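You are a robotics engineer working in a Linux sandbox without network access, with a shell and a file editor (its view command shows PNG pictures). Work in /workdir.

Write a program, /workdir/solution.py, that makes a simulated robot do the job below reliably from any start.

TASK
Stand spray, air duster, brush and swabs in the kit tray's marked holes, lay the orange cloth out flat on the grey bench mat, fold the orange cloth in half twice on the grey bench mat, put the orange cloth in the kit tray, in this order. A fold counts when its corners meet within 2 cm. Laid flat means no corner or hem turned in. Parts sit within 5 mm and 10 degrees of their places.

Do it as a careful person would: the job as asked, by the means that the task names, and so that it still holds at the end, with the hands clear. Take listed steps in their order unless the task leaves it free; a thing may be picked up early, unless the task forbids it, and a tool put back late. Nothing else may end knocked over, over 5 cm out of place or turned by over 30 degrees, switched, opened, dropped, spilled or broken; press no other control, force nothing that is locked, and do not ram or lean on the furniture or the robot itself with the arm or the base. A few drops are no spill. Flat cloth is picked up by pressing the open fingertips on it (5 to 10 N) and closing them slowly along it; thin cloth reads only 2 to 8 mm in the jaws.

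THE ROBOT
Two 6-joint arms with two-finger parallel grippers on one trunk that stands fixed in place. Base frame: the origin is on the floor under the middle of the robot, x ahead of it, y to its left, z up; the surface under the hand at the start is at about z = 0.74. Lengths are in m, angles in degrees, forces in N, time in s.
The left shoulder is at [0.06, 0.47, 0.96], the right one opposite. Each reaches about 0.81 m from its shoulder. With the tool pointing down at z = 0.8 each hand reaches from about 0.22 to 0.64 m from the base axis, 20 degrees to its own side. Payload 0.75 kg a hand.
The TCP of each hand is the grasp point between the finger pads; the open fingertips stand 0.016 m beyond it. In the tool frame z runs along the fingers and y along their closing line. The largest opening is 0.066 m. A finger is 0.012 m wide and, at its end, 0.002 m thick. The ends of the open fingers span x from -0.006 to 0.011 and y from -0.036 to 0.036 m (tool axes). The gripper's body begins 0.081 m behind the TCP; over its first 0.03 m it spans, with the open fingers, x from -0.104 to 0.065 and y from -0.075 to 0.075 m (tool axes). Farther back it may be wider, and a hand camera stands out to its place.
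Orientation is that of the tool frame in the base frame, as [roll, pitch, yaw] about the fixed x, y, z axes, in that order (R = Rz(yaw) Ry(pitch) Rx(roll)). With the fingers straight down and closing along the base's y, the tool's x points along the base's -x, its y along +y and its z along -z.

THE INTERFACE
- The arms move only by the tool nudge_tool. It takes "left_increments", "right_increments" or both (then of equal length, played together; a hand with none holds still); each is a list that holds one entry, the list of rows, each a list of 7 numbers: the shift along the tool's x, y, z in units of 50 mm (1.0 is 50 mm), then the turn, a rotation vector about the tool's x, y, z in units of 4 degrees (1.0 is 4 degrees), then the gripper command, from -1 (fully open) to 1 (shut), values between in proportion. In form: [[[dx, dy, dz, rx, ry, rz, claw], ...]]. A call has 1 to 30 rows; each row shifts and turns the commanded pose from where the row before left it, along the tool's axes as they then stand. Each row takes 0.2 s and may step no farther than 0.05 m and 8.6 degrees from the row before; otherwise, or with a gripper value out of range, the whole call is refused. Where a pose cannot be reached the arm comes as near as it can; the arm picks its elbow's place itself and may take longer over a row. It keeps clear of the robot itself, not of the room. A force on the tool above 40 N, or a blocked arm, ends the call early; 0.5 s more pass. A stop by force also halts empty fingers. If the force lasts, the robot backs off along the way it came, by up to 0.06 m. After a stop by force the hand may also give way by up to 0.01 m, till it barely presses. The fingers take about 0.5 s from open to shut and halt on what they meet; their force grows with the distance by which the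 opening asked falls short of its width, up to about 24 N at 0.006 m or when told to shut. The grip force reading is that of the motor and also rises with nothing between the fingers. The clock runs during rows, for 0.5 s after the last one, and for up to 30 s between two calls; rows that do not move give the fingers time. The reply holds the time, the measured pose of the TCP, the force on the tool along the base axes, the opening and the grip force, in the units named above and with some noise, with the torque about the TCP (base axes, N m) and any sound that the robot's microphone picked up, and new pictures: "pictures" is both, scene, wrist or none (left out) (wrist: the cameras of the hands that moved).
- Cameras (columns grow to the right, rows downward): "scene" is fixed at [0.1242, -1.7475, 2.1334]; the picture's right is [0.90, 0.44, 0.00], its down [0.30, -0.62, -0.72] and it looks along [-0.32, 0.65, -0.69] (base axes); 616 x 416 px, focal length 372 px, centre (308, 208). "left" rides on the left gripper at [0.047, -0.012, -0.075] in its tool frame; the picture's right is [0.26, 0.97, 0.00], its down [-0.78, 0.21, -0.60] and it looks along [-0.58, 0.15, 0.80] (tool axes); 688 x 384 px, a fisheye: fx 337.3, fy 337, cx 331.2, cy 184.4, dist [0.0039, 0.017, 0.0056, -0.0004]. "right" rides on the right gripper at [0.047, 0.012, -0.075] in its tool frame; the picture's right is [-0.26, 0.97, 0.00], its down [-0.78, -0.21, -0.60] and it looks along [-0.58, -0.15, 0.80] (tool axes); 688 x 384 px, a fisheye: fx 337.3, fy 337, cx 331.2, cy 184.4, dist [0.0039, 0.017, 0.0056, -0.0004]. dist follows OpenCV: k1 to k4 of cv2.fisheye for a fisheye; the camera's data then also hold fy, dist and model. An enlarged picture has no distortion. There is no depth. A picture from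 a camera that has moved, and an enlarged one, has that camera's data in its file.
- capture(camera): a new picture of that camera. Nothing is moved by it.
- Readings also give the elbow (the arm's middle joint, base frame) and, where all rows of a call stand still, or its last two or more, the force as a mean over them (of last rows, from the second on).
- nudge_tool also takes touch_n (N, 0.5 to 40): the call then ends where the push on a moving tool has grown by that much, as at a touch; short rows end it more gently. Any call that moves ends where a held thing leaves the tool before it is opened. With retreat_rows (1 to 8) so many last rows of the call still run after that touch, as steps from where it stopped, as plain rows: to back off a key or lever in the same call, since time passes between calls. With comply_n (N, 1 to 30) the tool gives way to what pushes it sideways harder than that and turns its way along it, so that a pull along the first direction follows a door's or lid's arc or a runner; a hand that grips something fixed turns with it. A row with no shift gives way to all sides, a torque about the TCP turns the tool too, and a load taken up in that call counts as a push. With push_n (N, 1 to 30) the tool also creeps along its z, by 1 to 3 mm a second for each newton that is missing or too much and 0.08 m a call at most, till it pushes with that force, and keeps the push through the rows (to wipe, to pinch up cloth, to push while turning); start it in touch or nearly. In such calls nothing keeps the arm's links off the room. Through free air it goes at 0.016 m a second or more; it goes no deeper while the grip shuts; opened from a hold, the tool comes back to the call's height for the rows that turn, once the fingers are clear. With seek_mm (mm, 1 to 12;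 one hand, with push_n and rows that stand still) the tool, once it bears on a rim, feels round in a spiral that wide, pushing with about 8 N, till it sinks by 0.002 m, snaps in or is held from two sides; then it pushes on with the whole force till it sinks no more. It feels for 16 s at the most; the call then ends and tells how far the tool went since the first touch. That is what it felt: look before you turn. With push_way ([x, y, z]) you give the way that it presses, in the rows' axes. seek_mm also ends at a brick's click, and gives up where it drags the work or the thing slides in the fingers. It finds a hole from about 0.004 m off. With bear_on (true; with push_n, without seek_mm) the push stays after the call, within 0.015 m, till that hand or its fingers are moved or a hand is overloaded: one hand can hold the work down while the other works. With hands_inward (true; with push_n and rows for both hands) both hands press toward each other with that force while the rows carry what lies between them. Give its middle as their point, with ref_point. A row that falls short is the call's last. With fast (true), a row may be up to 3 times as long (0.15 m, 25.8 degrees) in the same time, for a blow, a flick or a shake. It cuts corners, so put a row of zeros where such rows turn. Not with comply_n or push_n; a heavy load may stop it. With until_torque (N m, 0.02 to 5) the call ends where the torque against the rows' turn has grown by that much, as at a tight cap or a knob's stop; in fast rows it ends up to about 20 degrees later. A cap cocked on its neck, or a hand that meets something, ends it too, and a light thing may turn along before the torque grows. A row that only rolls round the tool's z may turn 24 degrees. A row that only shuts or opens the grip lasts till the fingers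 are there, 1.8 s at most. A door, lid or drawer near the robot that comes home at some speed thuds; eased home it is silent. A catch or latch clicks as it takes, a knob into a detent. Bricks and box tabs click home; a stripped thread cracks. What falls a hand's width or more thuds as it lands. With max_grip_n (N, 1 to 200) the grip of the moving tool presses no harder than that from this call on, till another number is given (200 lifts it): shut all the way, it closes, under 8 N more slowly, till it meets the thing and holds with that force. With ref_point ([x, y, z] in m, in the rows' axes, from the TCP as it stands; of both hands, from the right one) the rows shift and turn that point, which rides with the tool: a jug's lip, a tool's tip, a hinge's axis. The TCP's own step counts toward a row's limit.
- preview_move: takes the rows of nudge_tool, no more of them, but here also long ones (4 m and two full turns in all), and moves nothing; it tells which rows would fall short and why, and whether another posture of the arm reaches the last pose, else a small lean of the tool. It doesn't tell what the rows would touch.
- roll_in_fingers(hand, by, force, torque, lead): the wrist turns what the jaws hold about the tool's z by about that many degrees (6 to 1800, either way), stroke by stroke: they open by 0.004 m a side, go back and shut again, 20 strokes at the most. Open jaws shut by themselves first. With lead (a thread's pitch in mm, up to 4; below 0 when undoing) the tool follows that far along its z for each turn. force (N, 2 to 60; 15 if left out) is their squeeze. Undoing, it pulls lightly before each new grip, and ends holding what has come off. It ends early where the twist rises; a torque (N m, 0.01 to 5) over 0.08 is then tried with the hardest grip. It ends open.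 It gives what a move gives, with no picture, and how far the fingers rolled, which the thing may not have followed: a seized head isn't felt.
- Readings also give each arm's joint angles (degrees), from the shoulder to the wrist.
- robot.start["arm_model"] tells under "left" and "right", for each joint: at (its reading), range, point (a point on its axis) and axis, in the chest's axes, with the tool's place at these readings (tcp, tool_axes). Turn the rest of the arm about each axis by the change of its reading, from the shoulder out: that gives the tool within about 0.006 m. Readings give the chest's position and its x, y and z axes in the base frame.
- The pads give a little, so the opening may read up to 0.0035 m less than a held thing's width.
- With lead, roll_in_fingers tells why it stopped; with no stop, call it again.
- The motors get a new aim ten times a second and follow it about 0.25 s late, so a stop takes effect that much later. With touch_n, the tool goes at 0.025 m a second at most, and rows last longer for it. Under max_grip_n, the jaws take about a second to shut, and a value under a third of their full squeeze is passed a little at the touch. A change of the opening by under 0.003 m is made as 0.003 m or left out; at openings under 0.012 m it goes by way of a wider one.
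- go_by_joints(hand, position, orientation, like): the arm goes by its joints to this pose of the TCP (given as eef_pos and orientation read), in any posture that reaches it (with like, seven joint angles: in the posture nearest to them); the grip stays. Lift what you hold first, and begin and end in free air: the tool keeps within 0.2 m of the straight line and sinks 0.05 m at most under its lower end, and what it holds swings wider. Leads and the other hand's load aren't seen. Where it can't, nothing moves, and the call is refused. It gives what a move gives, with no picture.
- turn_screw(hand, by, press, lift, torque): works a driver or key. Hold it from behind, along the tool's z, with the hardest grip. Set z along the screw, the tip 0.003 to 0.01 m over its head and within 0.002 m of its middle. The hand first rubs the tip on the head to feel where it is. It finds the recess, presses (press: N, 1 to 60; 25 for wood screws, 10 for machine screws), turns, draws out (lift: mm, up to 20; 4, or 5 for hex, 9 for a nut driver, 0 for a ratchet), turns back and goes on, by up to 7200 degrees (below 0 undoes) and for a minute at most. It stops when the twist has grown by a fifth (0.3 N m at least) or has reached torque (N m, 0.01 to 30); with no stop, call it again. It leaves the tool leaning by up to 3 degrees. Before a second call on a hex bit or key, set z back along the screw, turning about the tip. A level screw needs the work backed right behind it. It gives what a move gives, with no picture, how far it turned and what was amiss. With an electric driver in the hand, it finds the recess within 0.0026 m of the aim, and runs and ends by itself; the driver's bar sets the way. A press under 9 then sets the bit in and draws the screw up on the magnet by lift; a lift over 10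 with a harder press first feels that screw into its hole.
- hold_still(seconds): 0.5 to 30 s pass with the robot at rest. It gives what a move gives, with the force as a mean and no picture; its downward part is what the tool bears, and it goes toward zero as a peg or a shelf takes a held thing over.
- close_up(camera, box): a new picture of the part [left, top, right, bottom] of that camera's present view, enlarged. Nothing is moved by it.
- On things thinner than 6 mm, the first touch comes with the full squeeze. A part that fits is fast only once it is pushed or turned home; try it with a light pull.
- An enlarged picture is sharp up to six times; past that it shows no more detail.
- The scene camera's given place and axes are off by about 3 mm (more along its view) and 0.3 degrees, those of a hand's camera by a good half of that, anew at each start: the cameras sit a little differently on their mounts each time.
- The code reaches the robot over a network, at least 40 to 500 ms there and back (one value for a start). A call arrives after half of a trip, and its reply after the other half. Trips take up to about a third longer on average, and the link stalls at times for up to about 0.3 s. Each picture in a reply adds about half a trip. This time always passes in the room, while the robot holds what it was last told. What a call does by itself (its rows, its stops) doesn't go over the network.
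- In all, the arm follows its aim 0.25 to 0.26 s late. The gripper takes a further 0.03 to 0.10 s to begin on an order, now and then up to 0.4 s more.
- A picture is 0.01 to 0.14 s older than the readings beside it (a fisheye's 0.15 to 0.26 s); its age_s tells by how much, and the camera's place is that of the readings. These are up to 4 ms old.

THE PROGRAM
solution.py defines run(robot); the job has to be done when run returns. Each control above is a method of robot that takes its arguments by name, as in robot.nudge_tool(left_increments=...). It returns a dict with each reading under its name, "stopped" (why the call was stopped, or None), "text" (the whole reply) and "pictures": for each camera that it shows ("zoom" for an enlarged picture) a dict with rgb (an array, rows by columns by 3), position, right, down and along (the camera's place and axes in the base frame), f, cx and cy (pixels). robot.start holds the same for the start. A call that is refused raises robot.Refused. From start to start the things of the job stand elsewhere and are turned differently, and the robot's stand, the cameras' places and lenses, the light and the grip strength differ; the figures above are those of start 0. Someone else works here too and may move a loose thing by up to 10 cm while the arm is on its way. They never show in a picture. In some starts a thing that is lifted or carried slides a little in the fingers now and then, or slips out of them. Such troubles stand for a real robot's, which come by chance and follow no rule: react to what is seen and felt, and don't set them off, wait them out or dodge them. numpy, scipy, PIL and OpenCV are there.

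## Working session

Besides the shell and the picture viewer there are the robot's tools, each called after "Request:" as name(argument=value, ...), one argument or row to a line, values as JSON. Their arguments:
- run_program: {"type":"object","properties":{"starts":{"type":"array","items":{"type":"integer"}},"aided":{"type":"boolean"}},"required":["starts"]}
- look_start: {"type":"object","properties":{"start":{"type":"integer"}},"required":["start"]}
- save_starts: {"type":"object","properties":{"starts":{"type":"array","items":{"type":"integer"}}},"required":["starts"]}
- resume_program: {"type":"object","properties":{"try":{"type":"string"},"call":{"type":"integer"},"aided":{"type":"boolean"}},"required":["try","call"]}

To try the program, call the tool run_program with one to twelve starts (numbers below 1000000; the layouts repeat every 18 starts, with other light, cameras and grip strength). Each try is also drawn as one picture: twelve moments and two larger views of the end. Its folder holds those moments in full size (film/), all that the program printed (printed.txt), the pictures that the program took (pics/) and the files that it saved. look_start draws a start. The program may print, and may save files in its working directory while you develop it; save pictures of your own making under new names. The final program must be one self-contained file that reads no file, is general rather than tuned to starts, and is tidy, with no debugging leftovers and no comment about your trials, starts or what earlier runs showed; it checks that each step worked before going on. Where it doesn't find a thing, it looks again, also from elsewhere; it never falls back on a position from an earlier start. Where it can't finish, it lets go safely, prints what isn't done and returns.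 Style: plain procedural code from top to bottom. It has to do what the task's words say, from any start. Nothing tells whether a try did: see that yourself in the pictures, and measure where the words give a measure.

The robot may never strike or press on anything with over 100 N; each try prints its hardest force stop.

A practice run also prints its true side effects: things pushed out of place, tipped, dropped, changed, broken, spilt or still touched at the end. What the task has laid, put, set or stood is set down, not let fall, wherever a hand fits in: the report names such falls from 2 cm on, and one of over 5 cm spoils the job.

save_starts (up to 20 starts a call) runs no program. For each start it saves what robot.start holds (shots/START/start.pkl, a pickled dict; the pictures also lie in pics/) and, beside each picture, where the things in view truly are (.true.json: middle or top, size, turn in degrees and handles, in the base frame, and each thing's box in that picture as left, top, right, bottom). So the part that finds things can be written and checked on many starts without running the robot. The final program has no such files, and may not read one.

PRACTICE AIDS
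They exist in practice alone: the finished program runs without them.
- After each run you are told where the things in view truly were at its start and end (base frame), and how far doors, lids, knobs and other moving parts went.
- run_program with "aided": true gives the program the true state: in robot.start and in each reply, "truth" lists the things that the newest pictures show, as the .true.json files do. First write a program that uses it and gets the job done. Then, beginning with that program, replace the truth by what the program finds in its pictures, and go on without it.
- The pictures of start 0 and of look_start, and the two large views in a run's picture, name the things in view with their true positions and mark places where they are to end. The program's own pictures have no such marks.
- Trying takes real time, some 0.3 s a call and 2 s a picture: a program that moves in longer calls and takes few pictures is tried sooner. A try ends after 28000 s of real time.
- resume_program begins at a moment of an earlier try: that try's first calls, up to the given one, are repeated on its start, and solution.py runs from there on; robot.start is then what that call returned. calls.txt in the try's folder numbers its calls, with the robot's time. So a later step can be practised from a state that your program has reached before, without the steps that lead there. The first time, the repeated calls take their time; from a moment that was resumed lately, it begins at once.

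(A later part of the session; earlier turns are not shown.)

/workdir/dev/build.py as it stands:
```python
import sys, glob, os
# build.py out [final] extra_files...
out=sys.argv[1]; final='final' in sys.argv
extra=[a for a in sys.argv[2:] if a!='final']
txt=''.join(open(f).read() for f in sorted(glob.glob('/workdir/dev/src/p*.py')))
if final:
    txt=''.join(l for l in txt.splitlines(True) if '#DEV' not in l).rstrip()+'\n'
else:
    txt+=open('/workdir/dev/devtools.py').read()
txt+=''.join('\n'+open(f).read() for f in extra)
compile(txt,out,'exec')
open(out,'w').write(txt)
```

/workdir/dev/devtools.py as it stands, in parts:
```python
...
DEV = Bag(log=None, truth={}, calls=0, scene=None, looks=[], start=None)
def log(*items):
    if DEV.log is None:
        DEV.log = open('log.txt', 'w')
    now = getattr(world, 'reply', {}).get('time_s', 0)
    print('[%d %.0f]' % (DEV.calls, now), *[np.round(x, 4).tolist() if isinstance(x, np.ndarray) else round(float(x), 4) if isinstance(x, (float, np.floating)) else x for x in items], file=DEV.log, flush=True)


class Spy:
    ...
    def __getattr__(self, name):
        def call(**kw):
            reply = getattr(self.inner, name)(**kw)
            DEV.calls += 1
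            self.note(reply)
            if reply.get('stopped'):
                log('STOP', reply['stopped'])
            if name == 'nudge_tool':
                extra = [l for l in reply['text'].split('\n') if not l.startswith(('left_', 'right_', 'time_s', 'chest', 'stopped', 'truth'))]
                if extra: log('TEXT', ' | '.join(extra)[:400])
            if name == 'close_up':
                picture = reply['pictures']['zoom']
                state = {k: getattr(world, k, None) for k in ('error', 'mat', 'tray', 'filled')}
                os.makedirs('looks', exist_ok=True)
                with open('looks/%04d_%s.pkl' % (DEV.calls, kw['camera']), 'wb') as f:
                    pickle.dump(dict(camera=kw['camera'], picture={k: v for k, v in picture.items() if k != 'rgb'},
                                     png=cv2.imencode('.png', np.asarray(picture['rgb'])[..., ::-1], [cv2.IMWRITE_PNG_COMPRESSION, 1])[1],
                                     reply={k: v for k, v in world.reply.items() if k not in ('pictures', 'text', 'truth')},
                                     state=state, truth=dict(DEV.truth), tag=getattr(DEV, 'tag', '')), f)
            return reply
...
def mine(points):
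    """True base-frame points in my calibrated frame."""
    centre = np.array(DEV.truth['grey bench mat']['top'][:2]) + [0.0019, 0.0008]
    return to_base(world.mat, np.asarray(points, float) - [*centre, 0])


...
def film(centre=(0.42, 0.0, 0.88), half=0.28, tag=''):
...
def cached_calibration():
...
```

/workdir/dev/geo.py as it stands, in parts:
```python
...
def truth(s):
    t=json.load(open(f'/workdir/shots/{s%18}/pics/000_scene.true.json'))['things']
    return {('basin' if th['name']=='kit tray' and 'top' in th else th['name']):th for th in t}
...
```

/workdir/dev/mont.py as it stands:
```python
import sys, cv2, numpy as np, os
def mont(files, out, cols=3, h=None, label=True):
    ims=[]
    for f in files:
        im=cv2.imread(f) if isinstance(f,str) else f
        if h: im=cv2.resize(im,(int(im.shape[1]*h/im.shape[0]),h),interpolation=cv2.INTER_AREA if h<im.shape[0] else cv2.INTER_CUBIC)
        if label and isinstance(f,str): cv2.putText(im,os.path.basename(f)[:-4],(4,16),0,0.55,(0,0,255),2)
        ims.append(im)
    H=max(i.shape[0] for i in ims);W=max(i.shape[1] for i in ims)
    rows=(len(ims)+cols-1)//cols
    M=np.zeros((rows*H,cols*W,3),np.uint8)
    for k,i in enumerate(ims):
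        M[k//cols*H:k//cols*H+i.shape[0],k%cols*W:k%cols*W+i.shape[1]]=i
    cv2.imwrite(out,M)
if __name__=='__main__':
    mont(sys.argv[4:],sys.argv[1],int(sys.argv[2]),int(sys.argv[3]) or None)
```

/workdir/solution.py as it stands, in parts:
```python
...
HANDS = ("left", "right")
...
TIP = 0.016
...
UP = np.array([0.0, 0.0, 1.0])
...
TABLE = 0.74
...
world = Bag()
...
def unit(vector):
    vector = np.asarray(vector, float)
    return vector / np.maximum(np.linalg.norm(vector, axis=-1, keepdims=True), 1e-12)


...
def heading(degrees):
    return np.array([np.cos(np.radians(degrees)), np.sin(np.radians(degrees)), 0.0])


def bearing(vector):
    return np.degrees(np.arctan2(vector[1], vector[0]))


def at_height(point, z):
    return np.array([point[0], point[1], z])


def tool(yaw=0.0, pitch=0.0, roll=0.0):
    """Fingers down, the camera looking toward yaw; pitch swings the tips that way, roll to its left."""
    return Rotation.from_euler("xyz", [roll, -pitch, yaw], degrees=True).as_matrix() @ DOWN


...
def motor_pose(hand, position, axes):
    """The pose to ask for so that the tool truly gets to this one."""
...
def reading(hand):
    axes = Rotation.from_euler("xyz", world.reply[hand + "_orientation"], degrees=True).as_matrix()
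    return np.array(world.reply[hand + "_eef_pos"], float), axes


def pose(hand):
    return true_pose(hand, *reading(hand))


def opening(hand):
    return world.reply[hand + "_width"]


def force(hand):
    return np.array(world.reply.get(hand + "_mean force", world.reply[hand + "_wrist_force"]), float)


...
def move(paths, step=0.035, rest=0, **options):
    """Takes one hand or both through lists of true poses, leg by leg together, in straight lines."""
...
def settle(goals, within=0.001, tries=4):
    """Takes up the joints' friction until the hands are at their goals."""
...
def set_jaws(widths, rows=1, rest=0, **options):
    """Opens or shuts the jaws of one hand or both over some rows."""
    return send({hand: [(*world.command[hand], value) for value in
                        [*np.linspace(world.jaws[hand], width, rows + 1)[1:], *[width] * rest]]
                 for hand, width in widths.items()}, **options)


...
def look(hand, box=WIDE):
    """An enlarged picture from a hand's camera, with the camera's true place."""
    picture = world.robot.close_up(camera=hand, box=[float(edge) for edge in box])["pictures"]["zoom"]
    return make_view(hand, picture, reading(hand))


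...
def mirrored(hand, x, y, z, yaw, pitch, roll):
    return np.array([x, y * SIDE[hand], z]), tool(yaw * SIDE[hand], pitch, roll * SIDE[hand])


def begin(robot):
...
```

```bash
cd /workdir; cat runs/007_start10/log.txt runs/007_start3/log.txt | cut -c1-330; python3 dev/mont.py dev/m.png 4 320 runs/007_start10/pics/*zoom.png runs/007_start3/pics/*zoom.png
```

```text
[1 0] TEXT left joints allow a turn about the tool's z of: [200.0, -140.0]
[1 2] yaw 29.6602 [0.4654, -0.1032, 0.743]
[2 2] TEXT right joints allow a turn about the tool's z of: [160.0, -190.0]
[3 4] TEXT right joints allow a turn about the tool's z of: [160.0, -190.0]
[4 6] TEXT right joints allow a turn about the tool's z of: [160.0, -190.0]
[5 6] TEXT right joints allow a turn about the tool's z of: [160.0, -190.0]
[6 7] TEXT right joints allow a turn about the tool's z of: [160.0, -190.0]
[7 8] TEXT right joints allow a turn about the tool's z of: [160.0, -190.0]
[7 9] above right p [0.4509, -0.0793, 0.7704] cmd-read [2.7278, -0.0844, 3.3984] F [-1.9, -2.1, 0.2] w 0.04 g 0.1
[8 9] TEXT right joints allow a turn about the tool's z of: [160.0, -190.0]
[8 12] pressed right p [0.4537, -0.0766, 0.7586] cmd-read [0.0278, -2.8844, 15.0984] F [-4.26, -4.29, 4.77] w 0.0398 g 0.0
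[9 12] TEXT right joints allow a turn about the tool's z of: [160.0, -190.0]
[9 20] closed right p [0.4543, -0.0721, 0.7579] cmd-read [-0.4722, -7.3844, 15.6984] F [-1.87, -1.14, 8.16] w 0.0 g 4.3
[10 20] closed cloth [[0.292, 0.048, 0.743], [0.385, 0.004, 0.742], [0.457, -0.08, 0.742], [0.459, 0.166, 0.743]] 0.34 0.797
[11 20] TEXT right joints allow a turn about the tool's z of: [160.0, -190.0]
[11 22] lifted right p [0.4529, -0.0734, 0.7736] cmd-read [1.3993, 1.2209, 34.4365] F [-1.14, -1.62, -0.97] w 0.0 g 0.1
[12 22] lifted cloth [[0.292, 0.048, 0.743], [0.385, 0.004, 0.742], [0.464, -0.099, 0.743], [0.459, 0.166, 0.743]] 0.35 0.797
[14 22] TEXT right joints allow a turn about the tool's z of: [150.0, -190.0]
[14 24]  right p [0.4009, -0.0484, 0.9612] cmd-read [-0.8782, -1.4984, 38.9874] F [0.28, -0.11, -1.75] w 0.0 g 0.0
[15 24] lift2 cloth [[0.292, 0.048, 0.743], [0.385, 0.004, 0.742], [0.464, -0.099, 0.743], [0.459, 0.166, 0.743]] 0.35 0.797
[16 24] TEXT right joints allow a turn about the tool's z of: [230.0, -110.0]
[16 28]  right p [0.3843, -0.0499, 1.1855] cmd-read [-4.1889, 0.1423, 34.9843] F [-0.09, 0.22, -1.29] w 0.0 g 0.0
[17 28] lift3 cloth [[0.292, 0.048, 0.743], [0.385, 0.004, 0.742], [0.464, -0.099, 0.743], [0.459, 0.166, 0.743]] 0.35 0.797
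[18 28] TEXT left joints allow a turn about the tool's z of: [60.0, -280.0]
[20 32] lift3 cloth [[0.292, 0.048, 0.743], [0.385, 0.004, 0.742], [0.464, -0.099, 0.743], [0.459, 0.166, 0.743]] 0.35 0.797
[21 32] TEXT left joints allow a turn about the tool's z of: [200.0, -140.0]
[22 36] TEXT right joints allow a turn about the tool's z of: [230.0, -120.0]
[23 37] TEXT right hand out of reach, approached as far as the arm can: row 16 (row 16: joint 2 at its end (1 is at the shoulder); short by 0.01 m and 1.0 degrees) | right joints allow a turn about the tool's z of: [200.0, -140.0]
[23 41]  right p [0.5735, -0.0475, 0.7854] cmd-read [6.7783, -2.3416, 14.6693] F [-6.2, -5.0, 1.8] w 0.0 g 0.1
[24 41] laid cloth [[0.292, 0.048, 0.743], [0.385, 0.004, 0.742], [0.464, -0.099, 0.743], [0.459, 0.166, 0.743]] 0.35 0.797
[1 0] TEXT left joints allow a turn about the tool's z of: [200.0, -140.0]
[1 2] yaw 104.6547 [0.4693, -0.1431, 0.743]
[2 2] TEXT right joints allow a turn about the tool's z of: [240.0, -110.0]
[3 5] TEXT right joints allow a turn about the tool's z of: [240.0, -110.0]
[4 7] TEXT right joints allow a turn about the tool's z of: [240.0, -110.0]
[4 8] above right p [0.4631, -0.1159, 0.771] cmd-read [-3.0712, -2.9688, -5.3285] F [-1.1, -0.5, -0.1] w 0.04 g 0.0
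[5 8] TEXT right joints allow a turn about the tool's z of: [240.0, -110.0]
[5 10] pressed right p [0.4627, -0.1167, 0.7581] cmd-read [-2.5712, -2.2688, 7.5715] F [-2.71, -2.42, 6.16] w 0.0387 g 0.1
[6 10] TEXT right joints allow a turn about the tool's z of: [240.0, -110.0]
[6 14] closed right p [0.469, -0.1171, 0.7584] cmd-read [-8.8712, -1.9688, 7.3715] F [1.86, 0.54, 7.41] w 0.0062 g 12.9
[7 14] closed cloth [[0.335, 0.03, 0.766], [0.436, -0.022, 0.743], [0.47, -0.144, 0.749], [0.503, 0.121, 0.743]] 0.31 0.794
[8 14] TEXT right joints allow a turn about the tool's z of: [240.0, -110.0]
[8 15] lifted right p [0.4654, -0.1223, 0.7727] cmd-read [3.7871, 4.9495, 35.6231] F [0.28, 0.34, -2.43] w 0.0053 g 22.9
[9 15] lifted cloth [[0.335, 0.031, 0.766], [0.436, -0.022, 0.743], [0.467, -0.149, 0.764], [0.499, 0.132, 0.743]] 0.31 0.794
[11 15] TEXT right joints allow a turn about the tool's z of: [230.0, -120.0]
[11 19]  right p [0.4006, -0.0519, 0.9729] cmd-read [-0.5585, 1.7388, 27.0331] F [-0.93, -1.49, -1.62] w 0.0053 g 22.9
[12 19] lift2 cloth [[0.334, 0.047, 0.769], [0.435, -0.023, 0.743], [0.402, -0.078, 0.964], [0.517, 0.042, 0.743]] 0.19 0.97
[13 19] TEXT right joints allow a turn about the tool's z of: [230.0, -110.0]
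[13 22]  right p [0.3814, -0.0493, 1.1927] cmd-read [-0.8324, -0.7813, 27.0815] F [3.59, 2.92, 1.55] w 0.0053 g 23.6
[14 22] lift3 cloth [[0.422, 0.007, 0.797], [0.402, -0.092, 0.952], [0.377, -0.055, 1.168], [0.363, -0.055, 0.929]] 0.11 1.209
[15 22] TEXT left joints allow a turn about the tool's z of: [60.0, -280.0]
[17 26] lift3 cloth [[0.426, 0.014, 0.798], [0.416, -0.088, 0.954], [0.377, -0.055, 1.168], [0.371, -0.061, 0.93]] 0.11 1.21
[18 26] TEXT left joints allow a turn about the tool's z of: [200.0, -150.0]
[19 30] TEXT right joints allow a turn about the tool's z of: [230.0, -120.0]
[20 32] TEXT right hand out of reach, approached as far as the arm can: row 16 (row 16: joint 2 at its end (1 is at the shoulder); short by 0.005 m and 1.0 degrees) | right joints allow a turn about the tool's z of: [200.0, -140.0]
[20 36]  right p [0.5764, -0.0506, 0.7866] cmd-read [3.9465, 0.1696, 13.5024] F [-5.5, -3.3, 1.0] w 0.005 g 22.8
[21 36] laid cloth [[0.338, -0.004, 0.749], [0.352, -0.107, 0.744], [0.562, -0.068, 0.768], [0.354, -0.038, 0.757]] 0.3 0.791
```

View /workdir/dev/m.png

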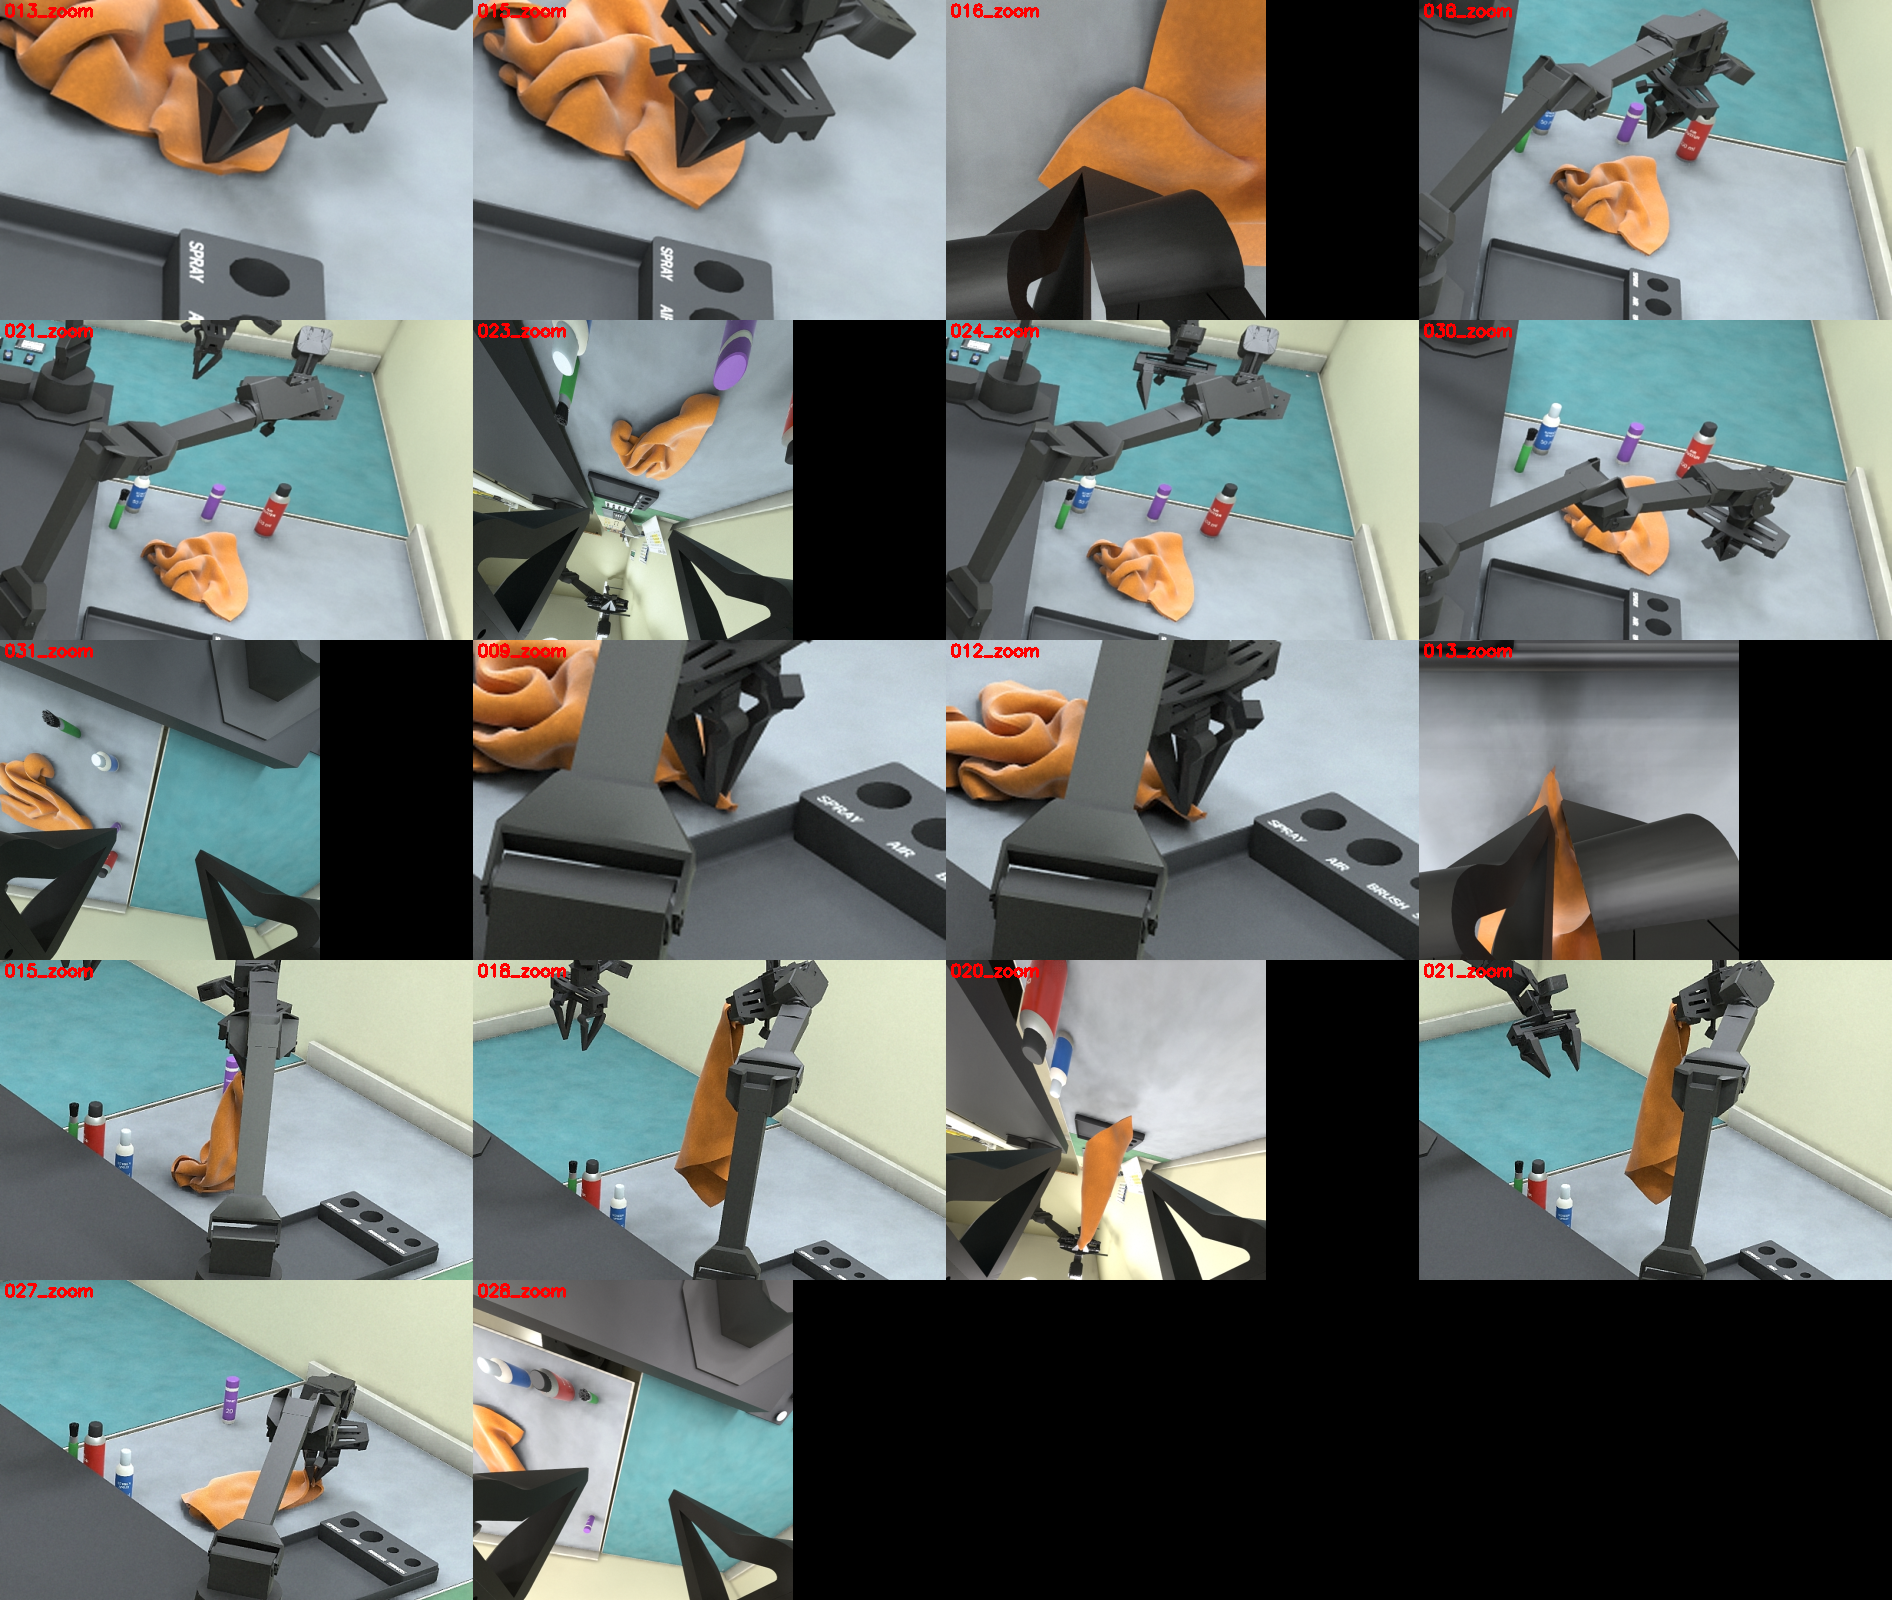

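```bash
cd /workdir && python3 - <<'E'
s=open('dev/devtools.py').read()
s=s.replace("if not l.startswith(('left_', 'right_', 'time_s', 'chest', 'stopped', 'truth'))]","if not l.startswith(('left_', 'right_', 'time_s', 'chest', 'stopped', 'truth')) and 'joints allow' not in l]")
s=s.replace("if name == 'nudge_tool':","if name in ('nudge_tool', 'go_by_joints'):")
open('dev/devtools.py','w').write(s)
E
cat > dev/ex.py <<'E'
def corners():
    return mine(DEV.truth['orange cloth']['own_corners'])

def state(hand, tag=''):
    p, R = pose(hand)
    log(tag, hand, 'p', p, 'cmd-read', ((world.command[hand][0] - reading(hand)[0]) * 1000).round(1), 'F', force(hand), 'w', opening(hand), 'g', world.reply[hand + '_grip_force'])

def resync(hand, position, axes):
    position, axes = motor_pose(hand, np.asarray(position, float), axes)
    try:
        world.reply = world.robot.go_by_joints(hand=hand, position=[float(v) for v in position], orientation=[float(v) for v in Rotation.from_matrix(axes).as_euler('xyz', degrees=True)], like=[float(v) for v in world.reply[hand + '_joint angles']])
        world.command[hand] = (position, axes)
    except world.robot.Refused as e:
        log('REFUSED', e)
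        world.command[hand] = reading(hand)

def pinch0(hand, point, yaw, width=0.04, push=7, pitch=0, z=TABLE, rows=10, films=False, lift=0.025):
    R = tool(yaw, pitch)
    tip = at_height(point, z)
    world.jaws[hand] = width
    goal = (tip + UP * 0.015 - R[:, 2] * TIP, R)
    move({hand: [(goal[0] + UP * 0.09, R), goal]}, step=0.025)
    settle({hand: goal}, 0.002, 2)
    way = list(map(float, R.T @ -UP))
    set_jaws({hand: width}, rows=8, push_n=push, push_way=way)
    state(hand, 'pressed')
    for k in range(3):
        s = set_jaws({hand: 0.0}, rows=rows, rest=2, push_n=push, push_way=way)
        state(hand, 'closed')
        if not s: break
        world.jaws[hand] = opening(hand)
    if films: film(tip + UP * 0.02, 0.1, 'closed')
    p = pose(hand)[0]
    world.command[hand] = (reading(hand)[0] - UP * 0.022, world.command[hand][1])
    move({hand: [(p + UP * lift, R)]}, step=0.015)
    state(hand, 'lifted')
    resync(hand, p + UP * lift, R)
    state(hand, 'resynced')
    return opening(hand) > 0.0015

def park(*hands):
    move({h: [(at_height(pose(h)[0], max(pose(h)[0][2], 0.9)), pose(h)[1]), mirrored(h, 0.33, 0.16, 1.04, -15, 5, 0)] for h in hands}, rest=1)

def cloth_now(tag):
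    film((0.42, 0.02, 0.78), 0.2, tag)
E
cat > dev/e3.py <<'E'
def run(robot):
    begin(Spy(robot))
    cached_calibration()
    variant = DEV.start // 18
    world.robot.capture(camera='scene')
    c = corners()
    # outward diagonals from the picture of this layout
    dl, dr = heading(-125), heading(120)
    yl, yr = (55, -60) if variant % 2 == 0 else (10, -15)
    okl = pinch0('left', c[3] + dl * 0.032, yl)
    okr = pinch0('right', c[2] + dr * 0.032, yr)
    film(tag='pinched')
    y0, half = 0.02, 0.122
    Rl, Rr = (tool(45), tool(-45)) if variant % 2 == 0 else (tool(0), tool(0))
    def both(x, z, h=half):
        return {'left': [([x, y0 + h, z], Rl)], 'right': [([x, y0 - h, z], Rr)]}
    move(both(0.40, 0.95, 0.11), step=0.03)
    move(both(0.28, 1.07), step=0.03, rest=3); state('left'); state('right'); film((0.3, 0, 0.92), tag='hang')
    move(both(0.24, 1.03), step=0.02)
    move(both(0.33, 0.98), step=0.025)
    move(both(0.45, 0.84), step=0.025); film(tag='mid')
    move(both(0.51, 0.77), step=0.02, rest=1); state('left'); state('right'); cloth_now('laid')
    set_jaws({'left': 0.045, 'right': 0.045}, rows=3)
    park('left', 'right'); cloth_now('released'); look('left'); look('right')
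    # fold 1: near edge to far edge
    c = corners(); order = np.argsort(c[:, 0]); near, far = c[order[:2]], c[order[2:]]
    near, far = near[np.argsort(-near[:, 1])], far[np.argsort(-far[:, 1])]
    d = unit(at_height(far.mean(0) - near.mean(0), 0)); e = unit(at_height(near[0] - near[1], 0))
    yaw = bearing(d)
    inset = 0.015
    pitch0, pitch1 = (0, 0) if variant < 2 else (-25, 30)
    g = [near[0] + d * inset - e * 0.03, near[1] + d * inset + e * 0.03]
    t = [far[0] - d * inset - e * 0.03, far[1] - d * inset + e * 0.03]
    for h, p in zip(HANDS, g):
        pinch0(h, p, yaw, pitch=pitch0, lift=0.02)
    paths = {}
    for h, a, b in zip(HANDS, g, t):
        paths[h] = []
        for s in np.linspace(0, 1, 13)[1:]:
            R = tool(yaw, pitch0 + s * (pitch1 - pitch0))
            u = (1 - np.cos(np.pi * s)) / 2
            paths[h].append((at_height(a + u * (b - a), TABLE + 0.016 + 0.105 * np.sin(np.pi * s)) - R[:, 2] * TIP, R))
    move({h: p[:8] for h, p in paths.items()}, step=0.02); cloth_now('arc')
    move({h: p[8:] for h, p in paths.items()}, step=0.015, rest=1); state('left'); state('right'); cloth_now('over')
    set_jaws({'left': 0.04, 'right': 0.04}, rows=4)
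    park('left', 'right'); cloth_now('folded'); look('left'); look('right')
E
python3 dev/build.py solution.py dev/ex.py dev/e3.py
```

```text
(no output)
```

Request:
run_program(
  starts=[10,28,46,64],
  aided=true,
)

```text
start 10: the program ran to its end; ended at 88 s after 50 calls; force stops 0; side effects: none; picture: runs/008_start10/film.png
truly, at the start (base frame, m): screen spray bottle middle [0.268, 0.224, 0.795], turned 24.0 degrees; air duster can middle [0.538, 0.24, 0.802], turned -37.0 degrees; keyboard brush middle [0.233, 0.14, 0.788], turned -90.0 degrees; swab tube middle [0.422, 0.248, 0.783], turned -153.0 degrees; orange cloth middle [0.395, 0.029, 0.759], its own corners [[0.296, 0.049, 0.743], [0.389, 0.005, 0.743], [0.47, -0.102, 0.743], [0.463, 0.167, 0.743]], 35% lying open; grey bench mat top [0.484, -0.048, 0.74], turned -90.0 degrees; kit tray top [0.315, -0.29, 0.744], turned -90.0 degrees; kit tray middle [0.355, -0.29, 0.757], turned -90.0 degrees
truly, at the end (base frame, m): screen spray bottle middle [0.268, 0.224, 0.795], turned 24.0 degrees; air duster can middle [0.538, 0.24, 0.802], turned -37.0 degrees; keyboard brush middle [0.233, 0.14, 0.788], turned -90.0 degrees; swab tube middle [0.422, 0.248, 0.783], turned -153.0 degrees; orange cloth middle [0.455, 0.072, 0.755], its own corners [[0.419, 0.143, 0.747], [0.47, -0.058, 0.763], [0.518, -0.1, 0.743], [0.464, 0.19, 0.747]], 36% lying open; grey bench mat top [0.484, -0.048, 0.74], turned -90.0 degrees; kit tray top [0.315, -0.29, 0.744], turned -90.0 degrees; kit tray middle [0.355, -0.29, 0.757], turned -90.0 degrees

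start 28: the program ran to its end; ended at 94 s after 70 calls; force stops 0; side effects: none; picture: runs/008_start28/film.png
truly, at the start (base frame, m): screen spray bottle middle [0.268, 0.224, 0.795], turned 24.0 degrees; air duster can middle [0.538, 0.24, 0.802], turned -37.0 degrees; keyboard brush middle [0.233, 0.14, 0.788], turned -90.0 degrees; swab tube middle [0.422, 0.248, 0.783], turned -153.0 degrees; orange cloth middle [0.395, 0.029, 0.759], its own corners [[0.296, 0.049, 0.743], [0.389, 0.005, 0.743], [0.47, -0.102, 0.743], [0.463, 0.167, 0.743]], 35% lying open; grey bench mat top [0.484, -0.048, 0.74], turned -90.0 degrees; kit tray top [0.315, -0.29, 0.744], turned -90.0 degrees; kit tray middle [0.355, -0.29, 0.757], turned -90.0 degrees
truly, at the end (base frame, m): screen spray bottle middle [0.268, 0.224, 0.795], turned 24.0 degrees; air duster can middle [0.538, 0.24, 0.802], turned -37.0 degrees; keyboard brush middle [0.205, 0.093, 0.749], turned -28.0 degrees; swab tube middle [0.422, 0.248, 0.783], turned -153.0 degrees; orange cloth middle [0.437, 0.035, 0.75], its own corners [[0.269, 0.085, 0.749], [0.494, -0.099, 0.764], [0.515, -0.086, 0.743], [0.5, 0.195, 0.743]], 52% lying open; grey bench mat top [0.484, -0.048, 0.74], turned -90.0 degrees; kit tray top [0.315, -0.29, 0.744], turned -90.0 degrees; kit tray middle [0.355, -0.29, 0.757], turned -90.0 degrees

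start 46: the program ran to its end; ended at 106 s after 70 calls; force stops 0; side effects: none; picture: runs/008_start46/film.png
truly, at the start (base frame, m): screen spray bottle middle [0.268, 0.224, 0.795], turned 24.0 degrees; air duster can middle [0.538, 0.24, 0.802], turned -37.0 degrees; keyboard brush middle [0.233, 0.14, 0.788], turned -90.0 degrees; swab tube middle [0.422, 0.248, 0.783], turned -153.0 degrees; orange cloth middle [0.395, 0.029, 0.759], its own corners [[0.296, 0.049, 0.743], [0.389, 0.005, 0.743], [0.47, -0.102, 0.743], [0.463, 0.167, 0.743]], 35% lying open; grey bench mat top [0.484, -0.048, 0.74], turned -90.0 degrees; kit tray top [0.315, -0.29, 0.744], turned -90.0 degrees; kit tray middle [0.355, -0.29, 0.757], turned -90.0 degrees
truly, at the end (base frame, m): screen spray bottle middle [0.268, 0.224, 0.795], turned 24.0 degrees; air duster can middle [0.538, 0.24, 0.802], turned -37.0 degrees; keyboard brush middle [0.233, 0.14, 0.788], turned -90.0 degrees; swab tube middle [0.422, 0.248, 0.783], turned -153.0 degrees; orange cloth middle [0.477, 0.055, 0.756], its own corners [[0.403, 0.176, 0.743], [0.52, -0.095, 0.769], [0.545, -0.091, 0.743], [0.468, 0.194, 0.743]], 29% lying open; grey bench mat top [0.484, -0.048, 0.74], turned -90.0 degrees; kit tray top [0.315, -0.29, 0.744], turned -90.0 degrees; kit tray middle [0.355, -0.29, 0.757], turned -90.0 degrees

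start 64: the program ran to its end; ended at 157 s after 72 calls; force stops 0; side effects: none; picture: runs/008_start64/film.png
truly, at the start (base frame, m): screen spray bottle middle [0.268, 0.224, 0.795], turned 24.0 degrees; air duster can middle [0.538, 0.24, 0.802], turned -37.0 degrees; keyboard brush middle [0.233, 0.14, 0.788], turned -90.0 degrees; swab tube middle [0.422, 0.248, 0.783], turned -153.0 degrees; orange cloth middle [0.395, 0.029, 0.759], its own corners [[0.296, 0.049, 0.743], [0.389, 0.005, 0.743], [0.47, -0.102, 0.743], [0.463, 0.167, 0.743]], 35% lying open; grey bench mat top [0.484, -0.048, 0.74], turned -90.0 degrees; kit tray top [0.315, -0.29, 0.744], turned -90.0 degrees; kit tray middle [0.355, -0.29, 0.757], turned -90.0 degrees
truly, at the end (base frame, m): screen spray bottle middle [0.268, 0.224, 0.795], turned 24.0 degrees; air duster can middle [0.538, 0.24, 0.802], turned -37.0 degrees; keyboard brush middle [0.233, 0.14, 0.788], turned -90.0 degrees; swab tube middle [0.422, 0.248, 0.783], turned -153.0 degrees; orange cloth middle [0.474, 0.045, 0.751], its own corners [[0.452, 0.181, 0.755], [0.522, -0.108, 0.766], [0.535, -0.104, 0.743], [0.481, 0.186, 0.743]], 40% lying open; grey bench mat top [0.484, -0.048, 0.74], turned -90.0 degrees; kit tray top [0.315, -0.29, 0.744], turned -90.0 degrees; kit tray middle [0.355, -0.29, 0.757], turned -90.0 degrees
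```

```bash
cd /workdir; cat runs/008_start10/log.txt | cut -c1-230; for s in 28 46 64; do echo; grep -E "cloth|closed|STOP|TEXT|REF" runs/008_start$s/log.txt | cut -c1-200; done
```

```text
[4 6] pressed left p [0.4419, 0.138, 0.762] cmd-read [-3.4, 4.7, 1.6] F [-0.47, 0.48, 6.5] w 0.0404 g 1.3
[5 10] closed left p [0.4406, 0.1392, 0.7609] cmd-read [-2.1, 3.5, 2.7] F [-1.11, 0.95, 8.55] w 0.0036 g 32.6
[6 12] lifted left p [0.4372, 0.1423, 0.7901] cmd-read [3.3, -3.2, -4.2] F [2.5, -3.0, -2.6] w 0.0036 g 32.8
[7 12] resynced left p [0.4385, 0.1411, 0.7824] cmd-read [2.1, -1.9, 3.5] F [0.5, 0.9, 0.7] w 0.0036 g 33.0
[11 20] pressed right p [0.4487, -0.0759, 0.757] cmd-read [-0.1, -2.2, 12.4] F [-3.95, -4.09, 4.6] w 0.0388 g 0.1
[12 24] closed right p [0.4557, -0.072, 0.7572] cmd-read [-7.0, -6.2, 12.0] F [0.16, -0.38, 7.37] w 0.003 g 33.7
[13 26] lifted right p [0.448, -0.0783, 0.7784] cmd-read [7.6, 6.4, 3.9] F [2.8, 3.9, -2.2] w 0.0028 g 32.8
[14 26] resynced right p [0.4507, -0.0755, 0.7738] cmd-read [4.9, 3.6, 8.5] F [-3.8, -3.6, 0.8] w 0.0028 g 32.8
[15 26] pinched cloth [[0.292, 0.048, 0.743], [0.385, 0.004, 0.742], [0.47, -0.097, 0.749], [0.419, 0.188, 0.743]] 0.31 0.797
[17 31]  left p [0.2801, 0.1386, 1.0556] cmd-read [0.1, 3.5, 14.6] F [1.03, -3.55, -1.25] w 0.0034 g 32.9
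[17 31]  right p [0.2804, -0.0992, 1.0555] cmd-read [-0.3, -2.8, 14.6] F [1.16, 4.44, -0.08] w 0.0028 g 32.9
[18 31] hang cloth [[0.305, 0.15, 0.816], [0.291, -0.105, 0.836], [0.305, -0.114, 1.03], [0.261, 0.167, 0.988]] 0.18 1.064
[22 36] mid cloth [[0.337, 0.14, 0.743], [0.3, -0.104, 0.757], [0.465, -0.113, 0.807], [0.411, 0.174, 0.774]] 0.48 0.839
[23 38]  left p [0.5, 0.1359, 0.7647] cmd-read [10.0, 6.2, 5.3] F [-5.4, 1.3, 4.2] w 0.0034 g 33.0
[23 38]  right p [0.5008, -0.0984, 0.7625] cmd-read [9.2, -3.5, 7.6] F [-6.5, -2.4, 2.0] w 0.0028 g 33.2
[24 38] laid cloth [[0.337, 0.14, 0.744], [0.3, -0.104, 0.757], [0.526, -0.11, 0.743], [0.469, 0.179, 0.758]] 0.61 0.774
[27 53] released cloth [[0.337, 0.14, 0.743], [0.3, -0.104, 0.757], [0.531, -0.102, 0.743], [0.463, 0.188, 0.743]] 0.65 0.774
[31 58] pressed left p [0.3476, 0.1124, 0.7622] cmd-read [-0.1, 0.1, 8.8] F [-0.48, 0.7, 7.08] w 0.0398 g 0.7
[32 63] closed left p [0.349, 0.1136, 0.7619] cmd-read [-1.5, -1.1, 9.1] F [-0.2, 1.81, 8.45] w 0.0066 g 23.9
[33 64] lifted left p [0.343, 0.1184, 0.7861] cmd-read [5.7, -4.9, -4.1] F [0.4, -1.2, -2.5] w 0.0064 g 23.7
[34 65] resynced left p [0.3461, 0.1145, 0.7787] cmd-read [2.9, -0.9, 3.3] F [-1.4, 0.6, 0.4] w 0.0064 g 23.5
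[38 72] pressed right p [0.319, -0.0716, 0.7572] cmd-read [2.8, 1.2, 18.9] F [-1.44, -1.94, 5.18] w 0.0398 g 0.1
[39 76] closed right p [0.3187, -0.0692, 0.7581] cmd-read [3.1, -1.2, 18.0] F [-0.93, 0.05, 8.8] w 0.0044 g 26.0
[40 77] lifted right p [0.3152, -0.076, 0.7839] cmd-read [3.3, 6.9, -5.6] F [0.4, 1.3, -2.8] w 0.0042 g 26.0
[41 78] resynced right p [0.3184, -0.0707, 0.776] cmd-read [0.3, 1.5, 2.1] F [0.8, 0.6, 1.5] w 0.0042 g 25.8
[43 82] arc cloth [[0.387, 0.148, 0.809], [0.436, -0.081, 0.829], [0.513, -0.101, 0.743], [0.461, 0.188, 0.748]] 0.37 0.861
[44 82] TEXT right hand out of reach, approached as far as the arm can: row 6 (row 6: joint 2 at its end (1 is at the shoulder); short by 0.007 m and 0.0 degrees)
[44 84]  left p [0.4332, 0.1475, 0.7966] cmd-read [10.3, 8.5, -24.8] F [1.0, -3.9, 1.9] w 0.0068 g 25.4
[44 84]  right p [0.492, -0.0466, 0.8173] cmd-read [29.4, -28.2, -45.4] F [-11.9, -2.4, 3.1] w 0.0044 g 26.3
[45 84] over cloth [[0.414, 0.152, 0.749], [0.479, -0.069, 0.79], [0.513, -0.101, 0.743], [0.46, 0.188, 0.748]] 0.32 0.813
[47 86] TEXT right hand out of reach, approached as far as the arm can: row 2 (row 2: the arm is stretched; short by 0.011 m and 0.0 degrees)
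[48 87] folded cloth [[0.415, 0.142, 0.747], [0.466, -0.059, 0.763], [0.513, -0.101, 0.743], [0.46, 0.189, 0.747]] 0.36 0.793

[26 27] closed left p [0.4411, 0.1354, 0.7587] cmd-read [-4.1, 4.4, 6.7] F [-0.14, 0.27, 8.25] w 0.004 g 33.3
[32 38] closed right p [0.4501, -0.0727, 0.7576] cmd-read [-4.2, -6.6, 7.0] F [0.12, 0.42, 8.32] w 0.0027 g 32.9
[35 40] pinched cloth [[0.291, 0.046, 0.743], [0.384, 0.002, 0.742], [0.472, -0.096, 0.743], [0.435, 0.186, 0.743]] 0.32 0.798
[38 45] hang cloth [[0.233, 0.152, 0.784], [0.285, -0.12, 0.804], [0.297, -0.104, 1.008], [0.285, 0.17, 1.003]] 0.19 1.053
[42 50] mid cloth [[0.232, 0.16, 0.743], [0.247, -0.127, 0.756], [0.458, -0.104, 0.788], [0.446, 0.17, 0.779]] 0.68 0.831
[44 52] laid cloth [[0.232, 0.16, 0.743], [0.247, -0.127, 0.756], [0.507, -0.101, 0.742], [0.497, 0.185, 0.743]] 0.82 0.765
[47 56] released cloth [[0.232, 0.16, 0.743], [0.247, -0.127, 0.756], [0.511, -0.085, 0.743], [0.504, 0.195, 0.743]] 0.86 0.767
[52 69] closed left p [0.2496, 0.1374, 0.7631] cmd-read [-1.3, -4.9, 8.0] F [0.03, 2.76, 8.67] w 0.0073 g 10.0
[53 69] STOP stopped in row 3 (left hand): the held thing left the tool; the commanded pose is now the measured one
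[59 82] closed right p [0.2601, -0.0912, 0.7582] cmd-read [2.7, -0.7, 25.1] F [-1.8, -2.28, 7.93] w 0.0042 g 33.1
[63 88] arc cloth [[0.255, 0.091, 0.748], [0.417, -0.086, 0.827], [0.511, -0.085, 0.743], [0.504, 0.195, 0.743]] 0.56 0.853
[65 90] over cloth [[0.264, 0.082, 0.748], [0.474, -0.078, 0.754], [0.51, -0.089, 0.742], [0.504, 0.195, 0.743]] 0.52 0.768
[67 92] TEXT right hand out of reach, approached as far as the arm can: row 3 (row 3: the arm is stretched; short by 0.01 m and 0.0 degrees)
[68 94] folded cloth [[0.264, 0.082, 0.749], [0.489, -0.102, 0.764], [0.51, -0.089, 0.743], [0.495, 0.192, 0.743]] 0.52 0.773

[26 29] closed left p [0.4409, 0.1374, 0.7616] cmd-read [-4.6, 1.2, 3.7] F [-1.7, 1.65, 8.07] w 0.0039 g 22.5
[32 42] closed right p [0.4541, -0.0749, 0.7584] cmd-read [-7.1, -4.7, 7.2] F [1.56, 0.81, 7.42] w 0.003 g 22.2
[35 44] pinched cloth [[0.291, 0.046, 0.743], [0.384, 0.002, 0.742], [0.471, -0.099, 0.751], [0.422, 0.187, 0.745]] 0.3 0.798
[38 48] hang cloth [[0.28, 0.159, 0.809], [0.245, -0.109, 0.814], [0.307, -0.114, 1.032], [0.259, 0.176, 1.001]] 0.16 1.065
[42 54] mid cloth [[0.314, 0.146, 0.743], [0.277, -0.107, 0.756], [0.465, -0.113, 0.809], [0.418, 0.176, 0.772]] 0.49 0.84
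[44 55] laid cloth [[0.314, 0.146, 0.743], [0.277, -0.107, 0.756], [0.527, -0.109, 0.744], [0.465, 0.178, 0.76]] 0.62 0.785
[47 60] released cloth [[0.314, 0.146, 0.743], [0.277, -0.107, 0.756], [0.538, -0.098, 0.743], [0.464, 0.191, 0.743]] 0.66 0.782
[52 79] closed left p [0.3314, 0.1208, 0.7617] cmd-read [-0.0, -1.6, 7.8] F [0.86, -0.16, 8.45] w 0.0087 g 8.4
[59 92] closed right p [0.3036, -0.0732, 0.7579] cmd-read [1.4, 0.7, 18.4] F [-2.31, -3.4, 8.17] w 0.0048 g 14.9
[63 98] arc cloth [[0.388, 0.156, 0.776], [0.454, -0.092, 0.82], [0.538, -0.098, 0.743], [0.463, 0.19, 0.743]] 0.32 0.86
[65 100] over cloth [[0.403, 0.168, 0.746], [0.508, -0.079, 0.762], [0.54, -0.096, 0.745], [0.463, 0.191, 0.743]] 0.27 0.784
[68 106] folded cloth [[0.398, 0.173, 0.743], [0.515, -0.098, 0.769], [0.54, -0.094, 0.743], [0.463, 0.191, 0.743]] 0.29 0.788

[26 40] closed left p [0.4395, 0.1403, 0.7598] cmd-read [-5.5, -0.3, 5.7] F [-2.57, 3.33, 8.25] w 0.0046 g 23.3
[33 60] closed right p [0.4482, -0.076, 0.758] cmd-read [-3.3, -4.3, 10.3] F [-1.1, -0.8, 8.47] w 0.0066 g 17.4
[36 63] pinched cloth [[0.29, 0.047, 0.743], [0.383, 0.003, 0.742], [0.465, -0.097, 0.758], [0.432, 0.184, 0.743]] 0.34 0.797
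[39 69] hang cloth [[0.235, 0.175, 0.793], [0.219, -0.106, 0.784], [0.303, -0.108, 1.032], [0.278, 0.149, 0.995]] 0.21 1.057
[43 76] mid cloth [[0.246, 0.181, 0.749], [0.223, -0.112, 0.753], [0.467, -0.108, 0.812], [0.44, 0.149, 0.769]] 0.68 0.831
[45 78] laid cloth [[0.246, 0.181, 0.749], [0.223, -0.112, 0.753], [0.522, -0.1, 0.743], [0.469, 0.15, 0.742]] 0.81 0.777
[48 89] released cloth [[0.246, 0.181, 0.749], [0.223, -0.112, 0.753], [0.528, -0.104, 0.743], [0.472, 0.181, 0.743]] 0.85 0.778
[55 104] closed left p [0.2662, 0.1494, 0.7591] cmd-read [3.0, -0.1, 14.6] F [-0.8, 0.41, 8.24] w 0.0035 g 22.8
[61 118] closed right p [0.2472, -0.0798, 0.7572] cmd-read [0.2, 0.7, 13.2] F [-1.25, -2.0, 7.89] w 0.0044 g 23.1
[65 125] arc cloth [[0.393, 0.171, 0.829], [0.431, -0.091, 0.821], [0.528, -0.105, 0.743], [0.472, 0.181, 0.743]] 0.41 0.859
[67 129] over cloth [[0.443, 0.165, 0.752], [0.496, -0.09, 0.753], [0.528, -0.106, 0.743], [0.475, 0.184, 0.743]] 0.38 0.786
[70 154] folded cloth [[0.446, 0.179, 0.755], [0.515, -0.11, 0.766], [0.528, -0.106, 0.743], [0.475, 0.184, 0.743]] 0.4 0.792
```

```bash
cd /workdir; python3 dev/mont.py dev/m.png 4 320 $(ls runs/008_start64/pics/*zoom.png | tail -12) $(ls runs/008_start28/pics/*zoom.png | tail -12 | head -8)
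```

```text
(no output)
```

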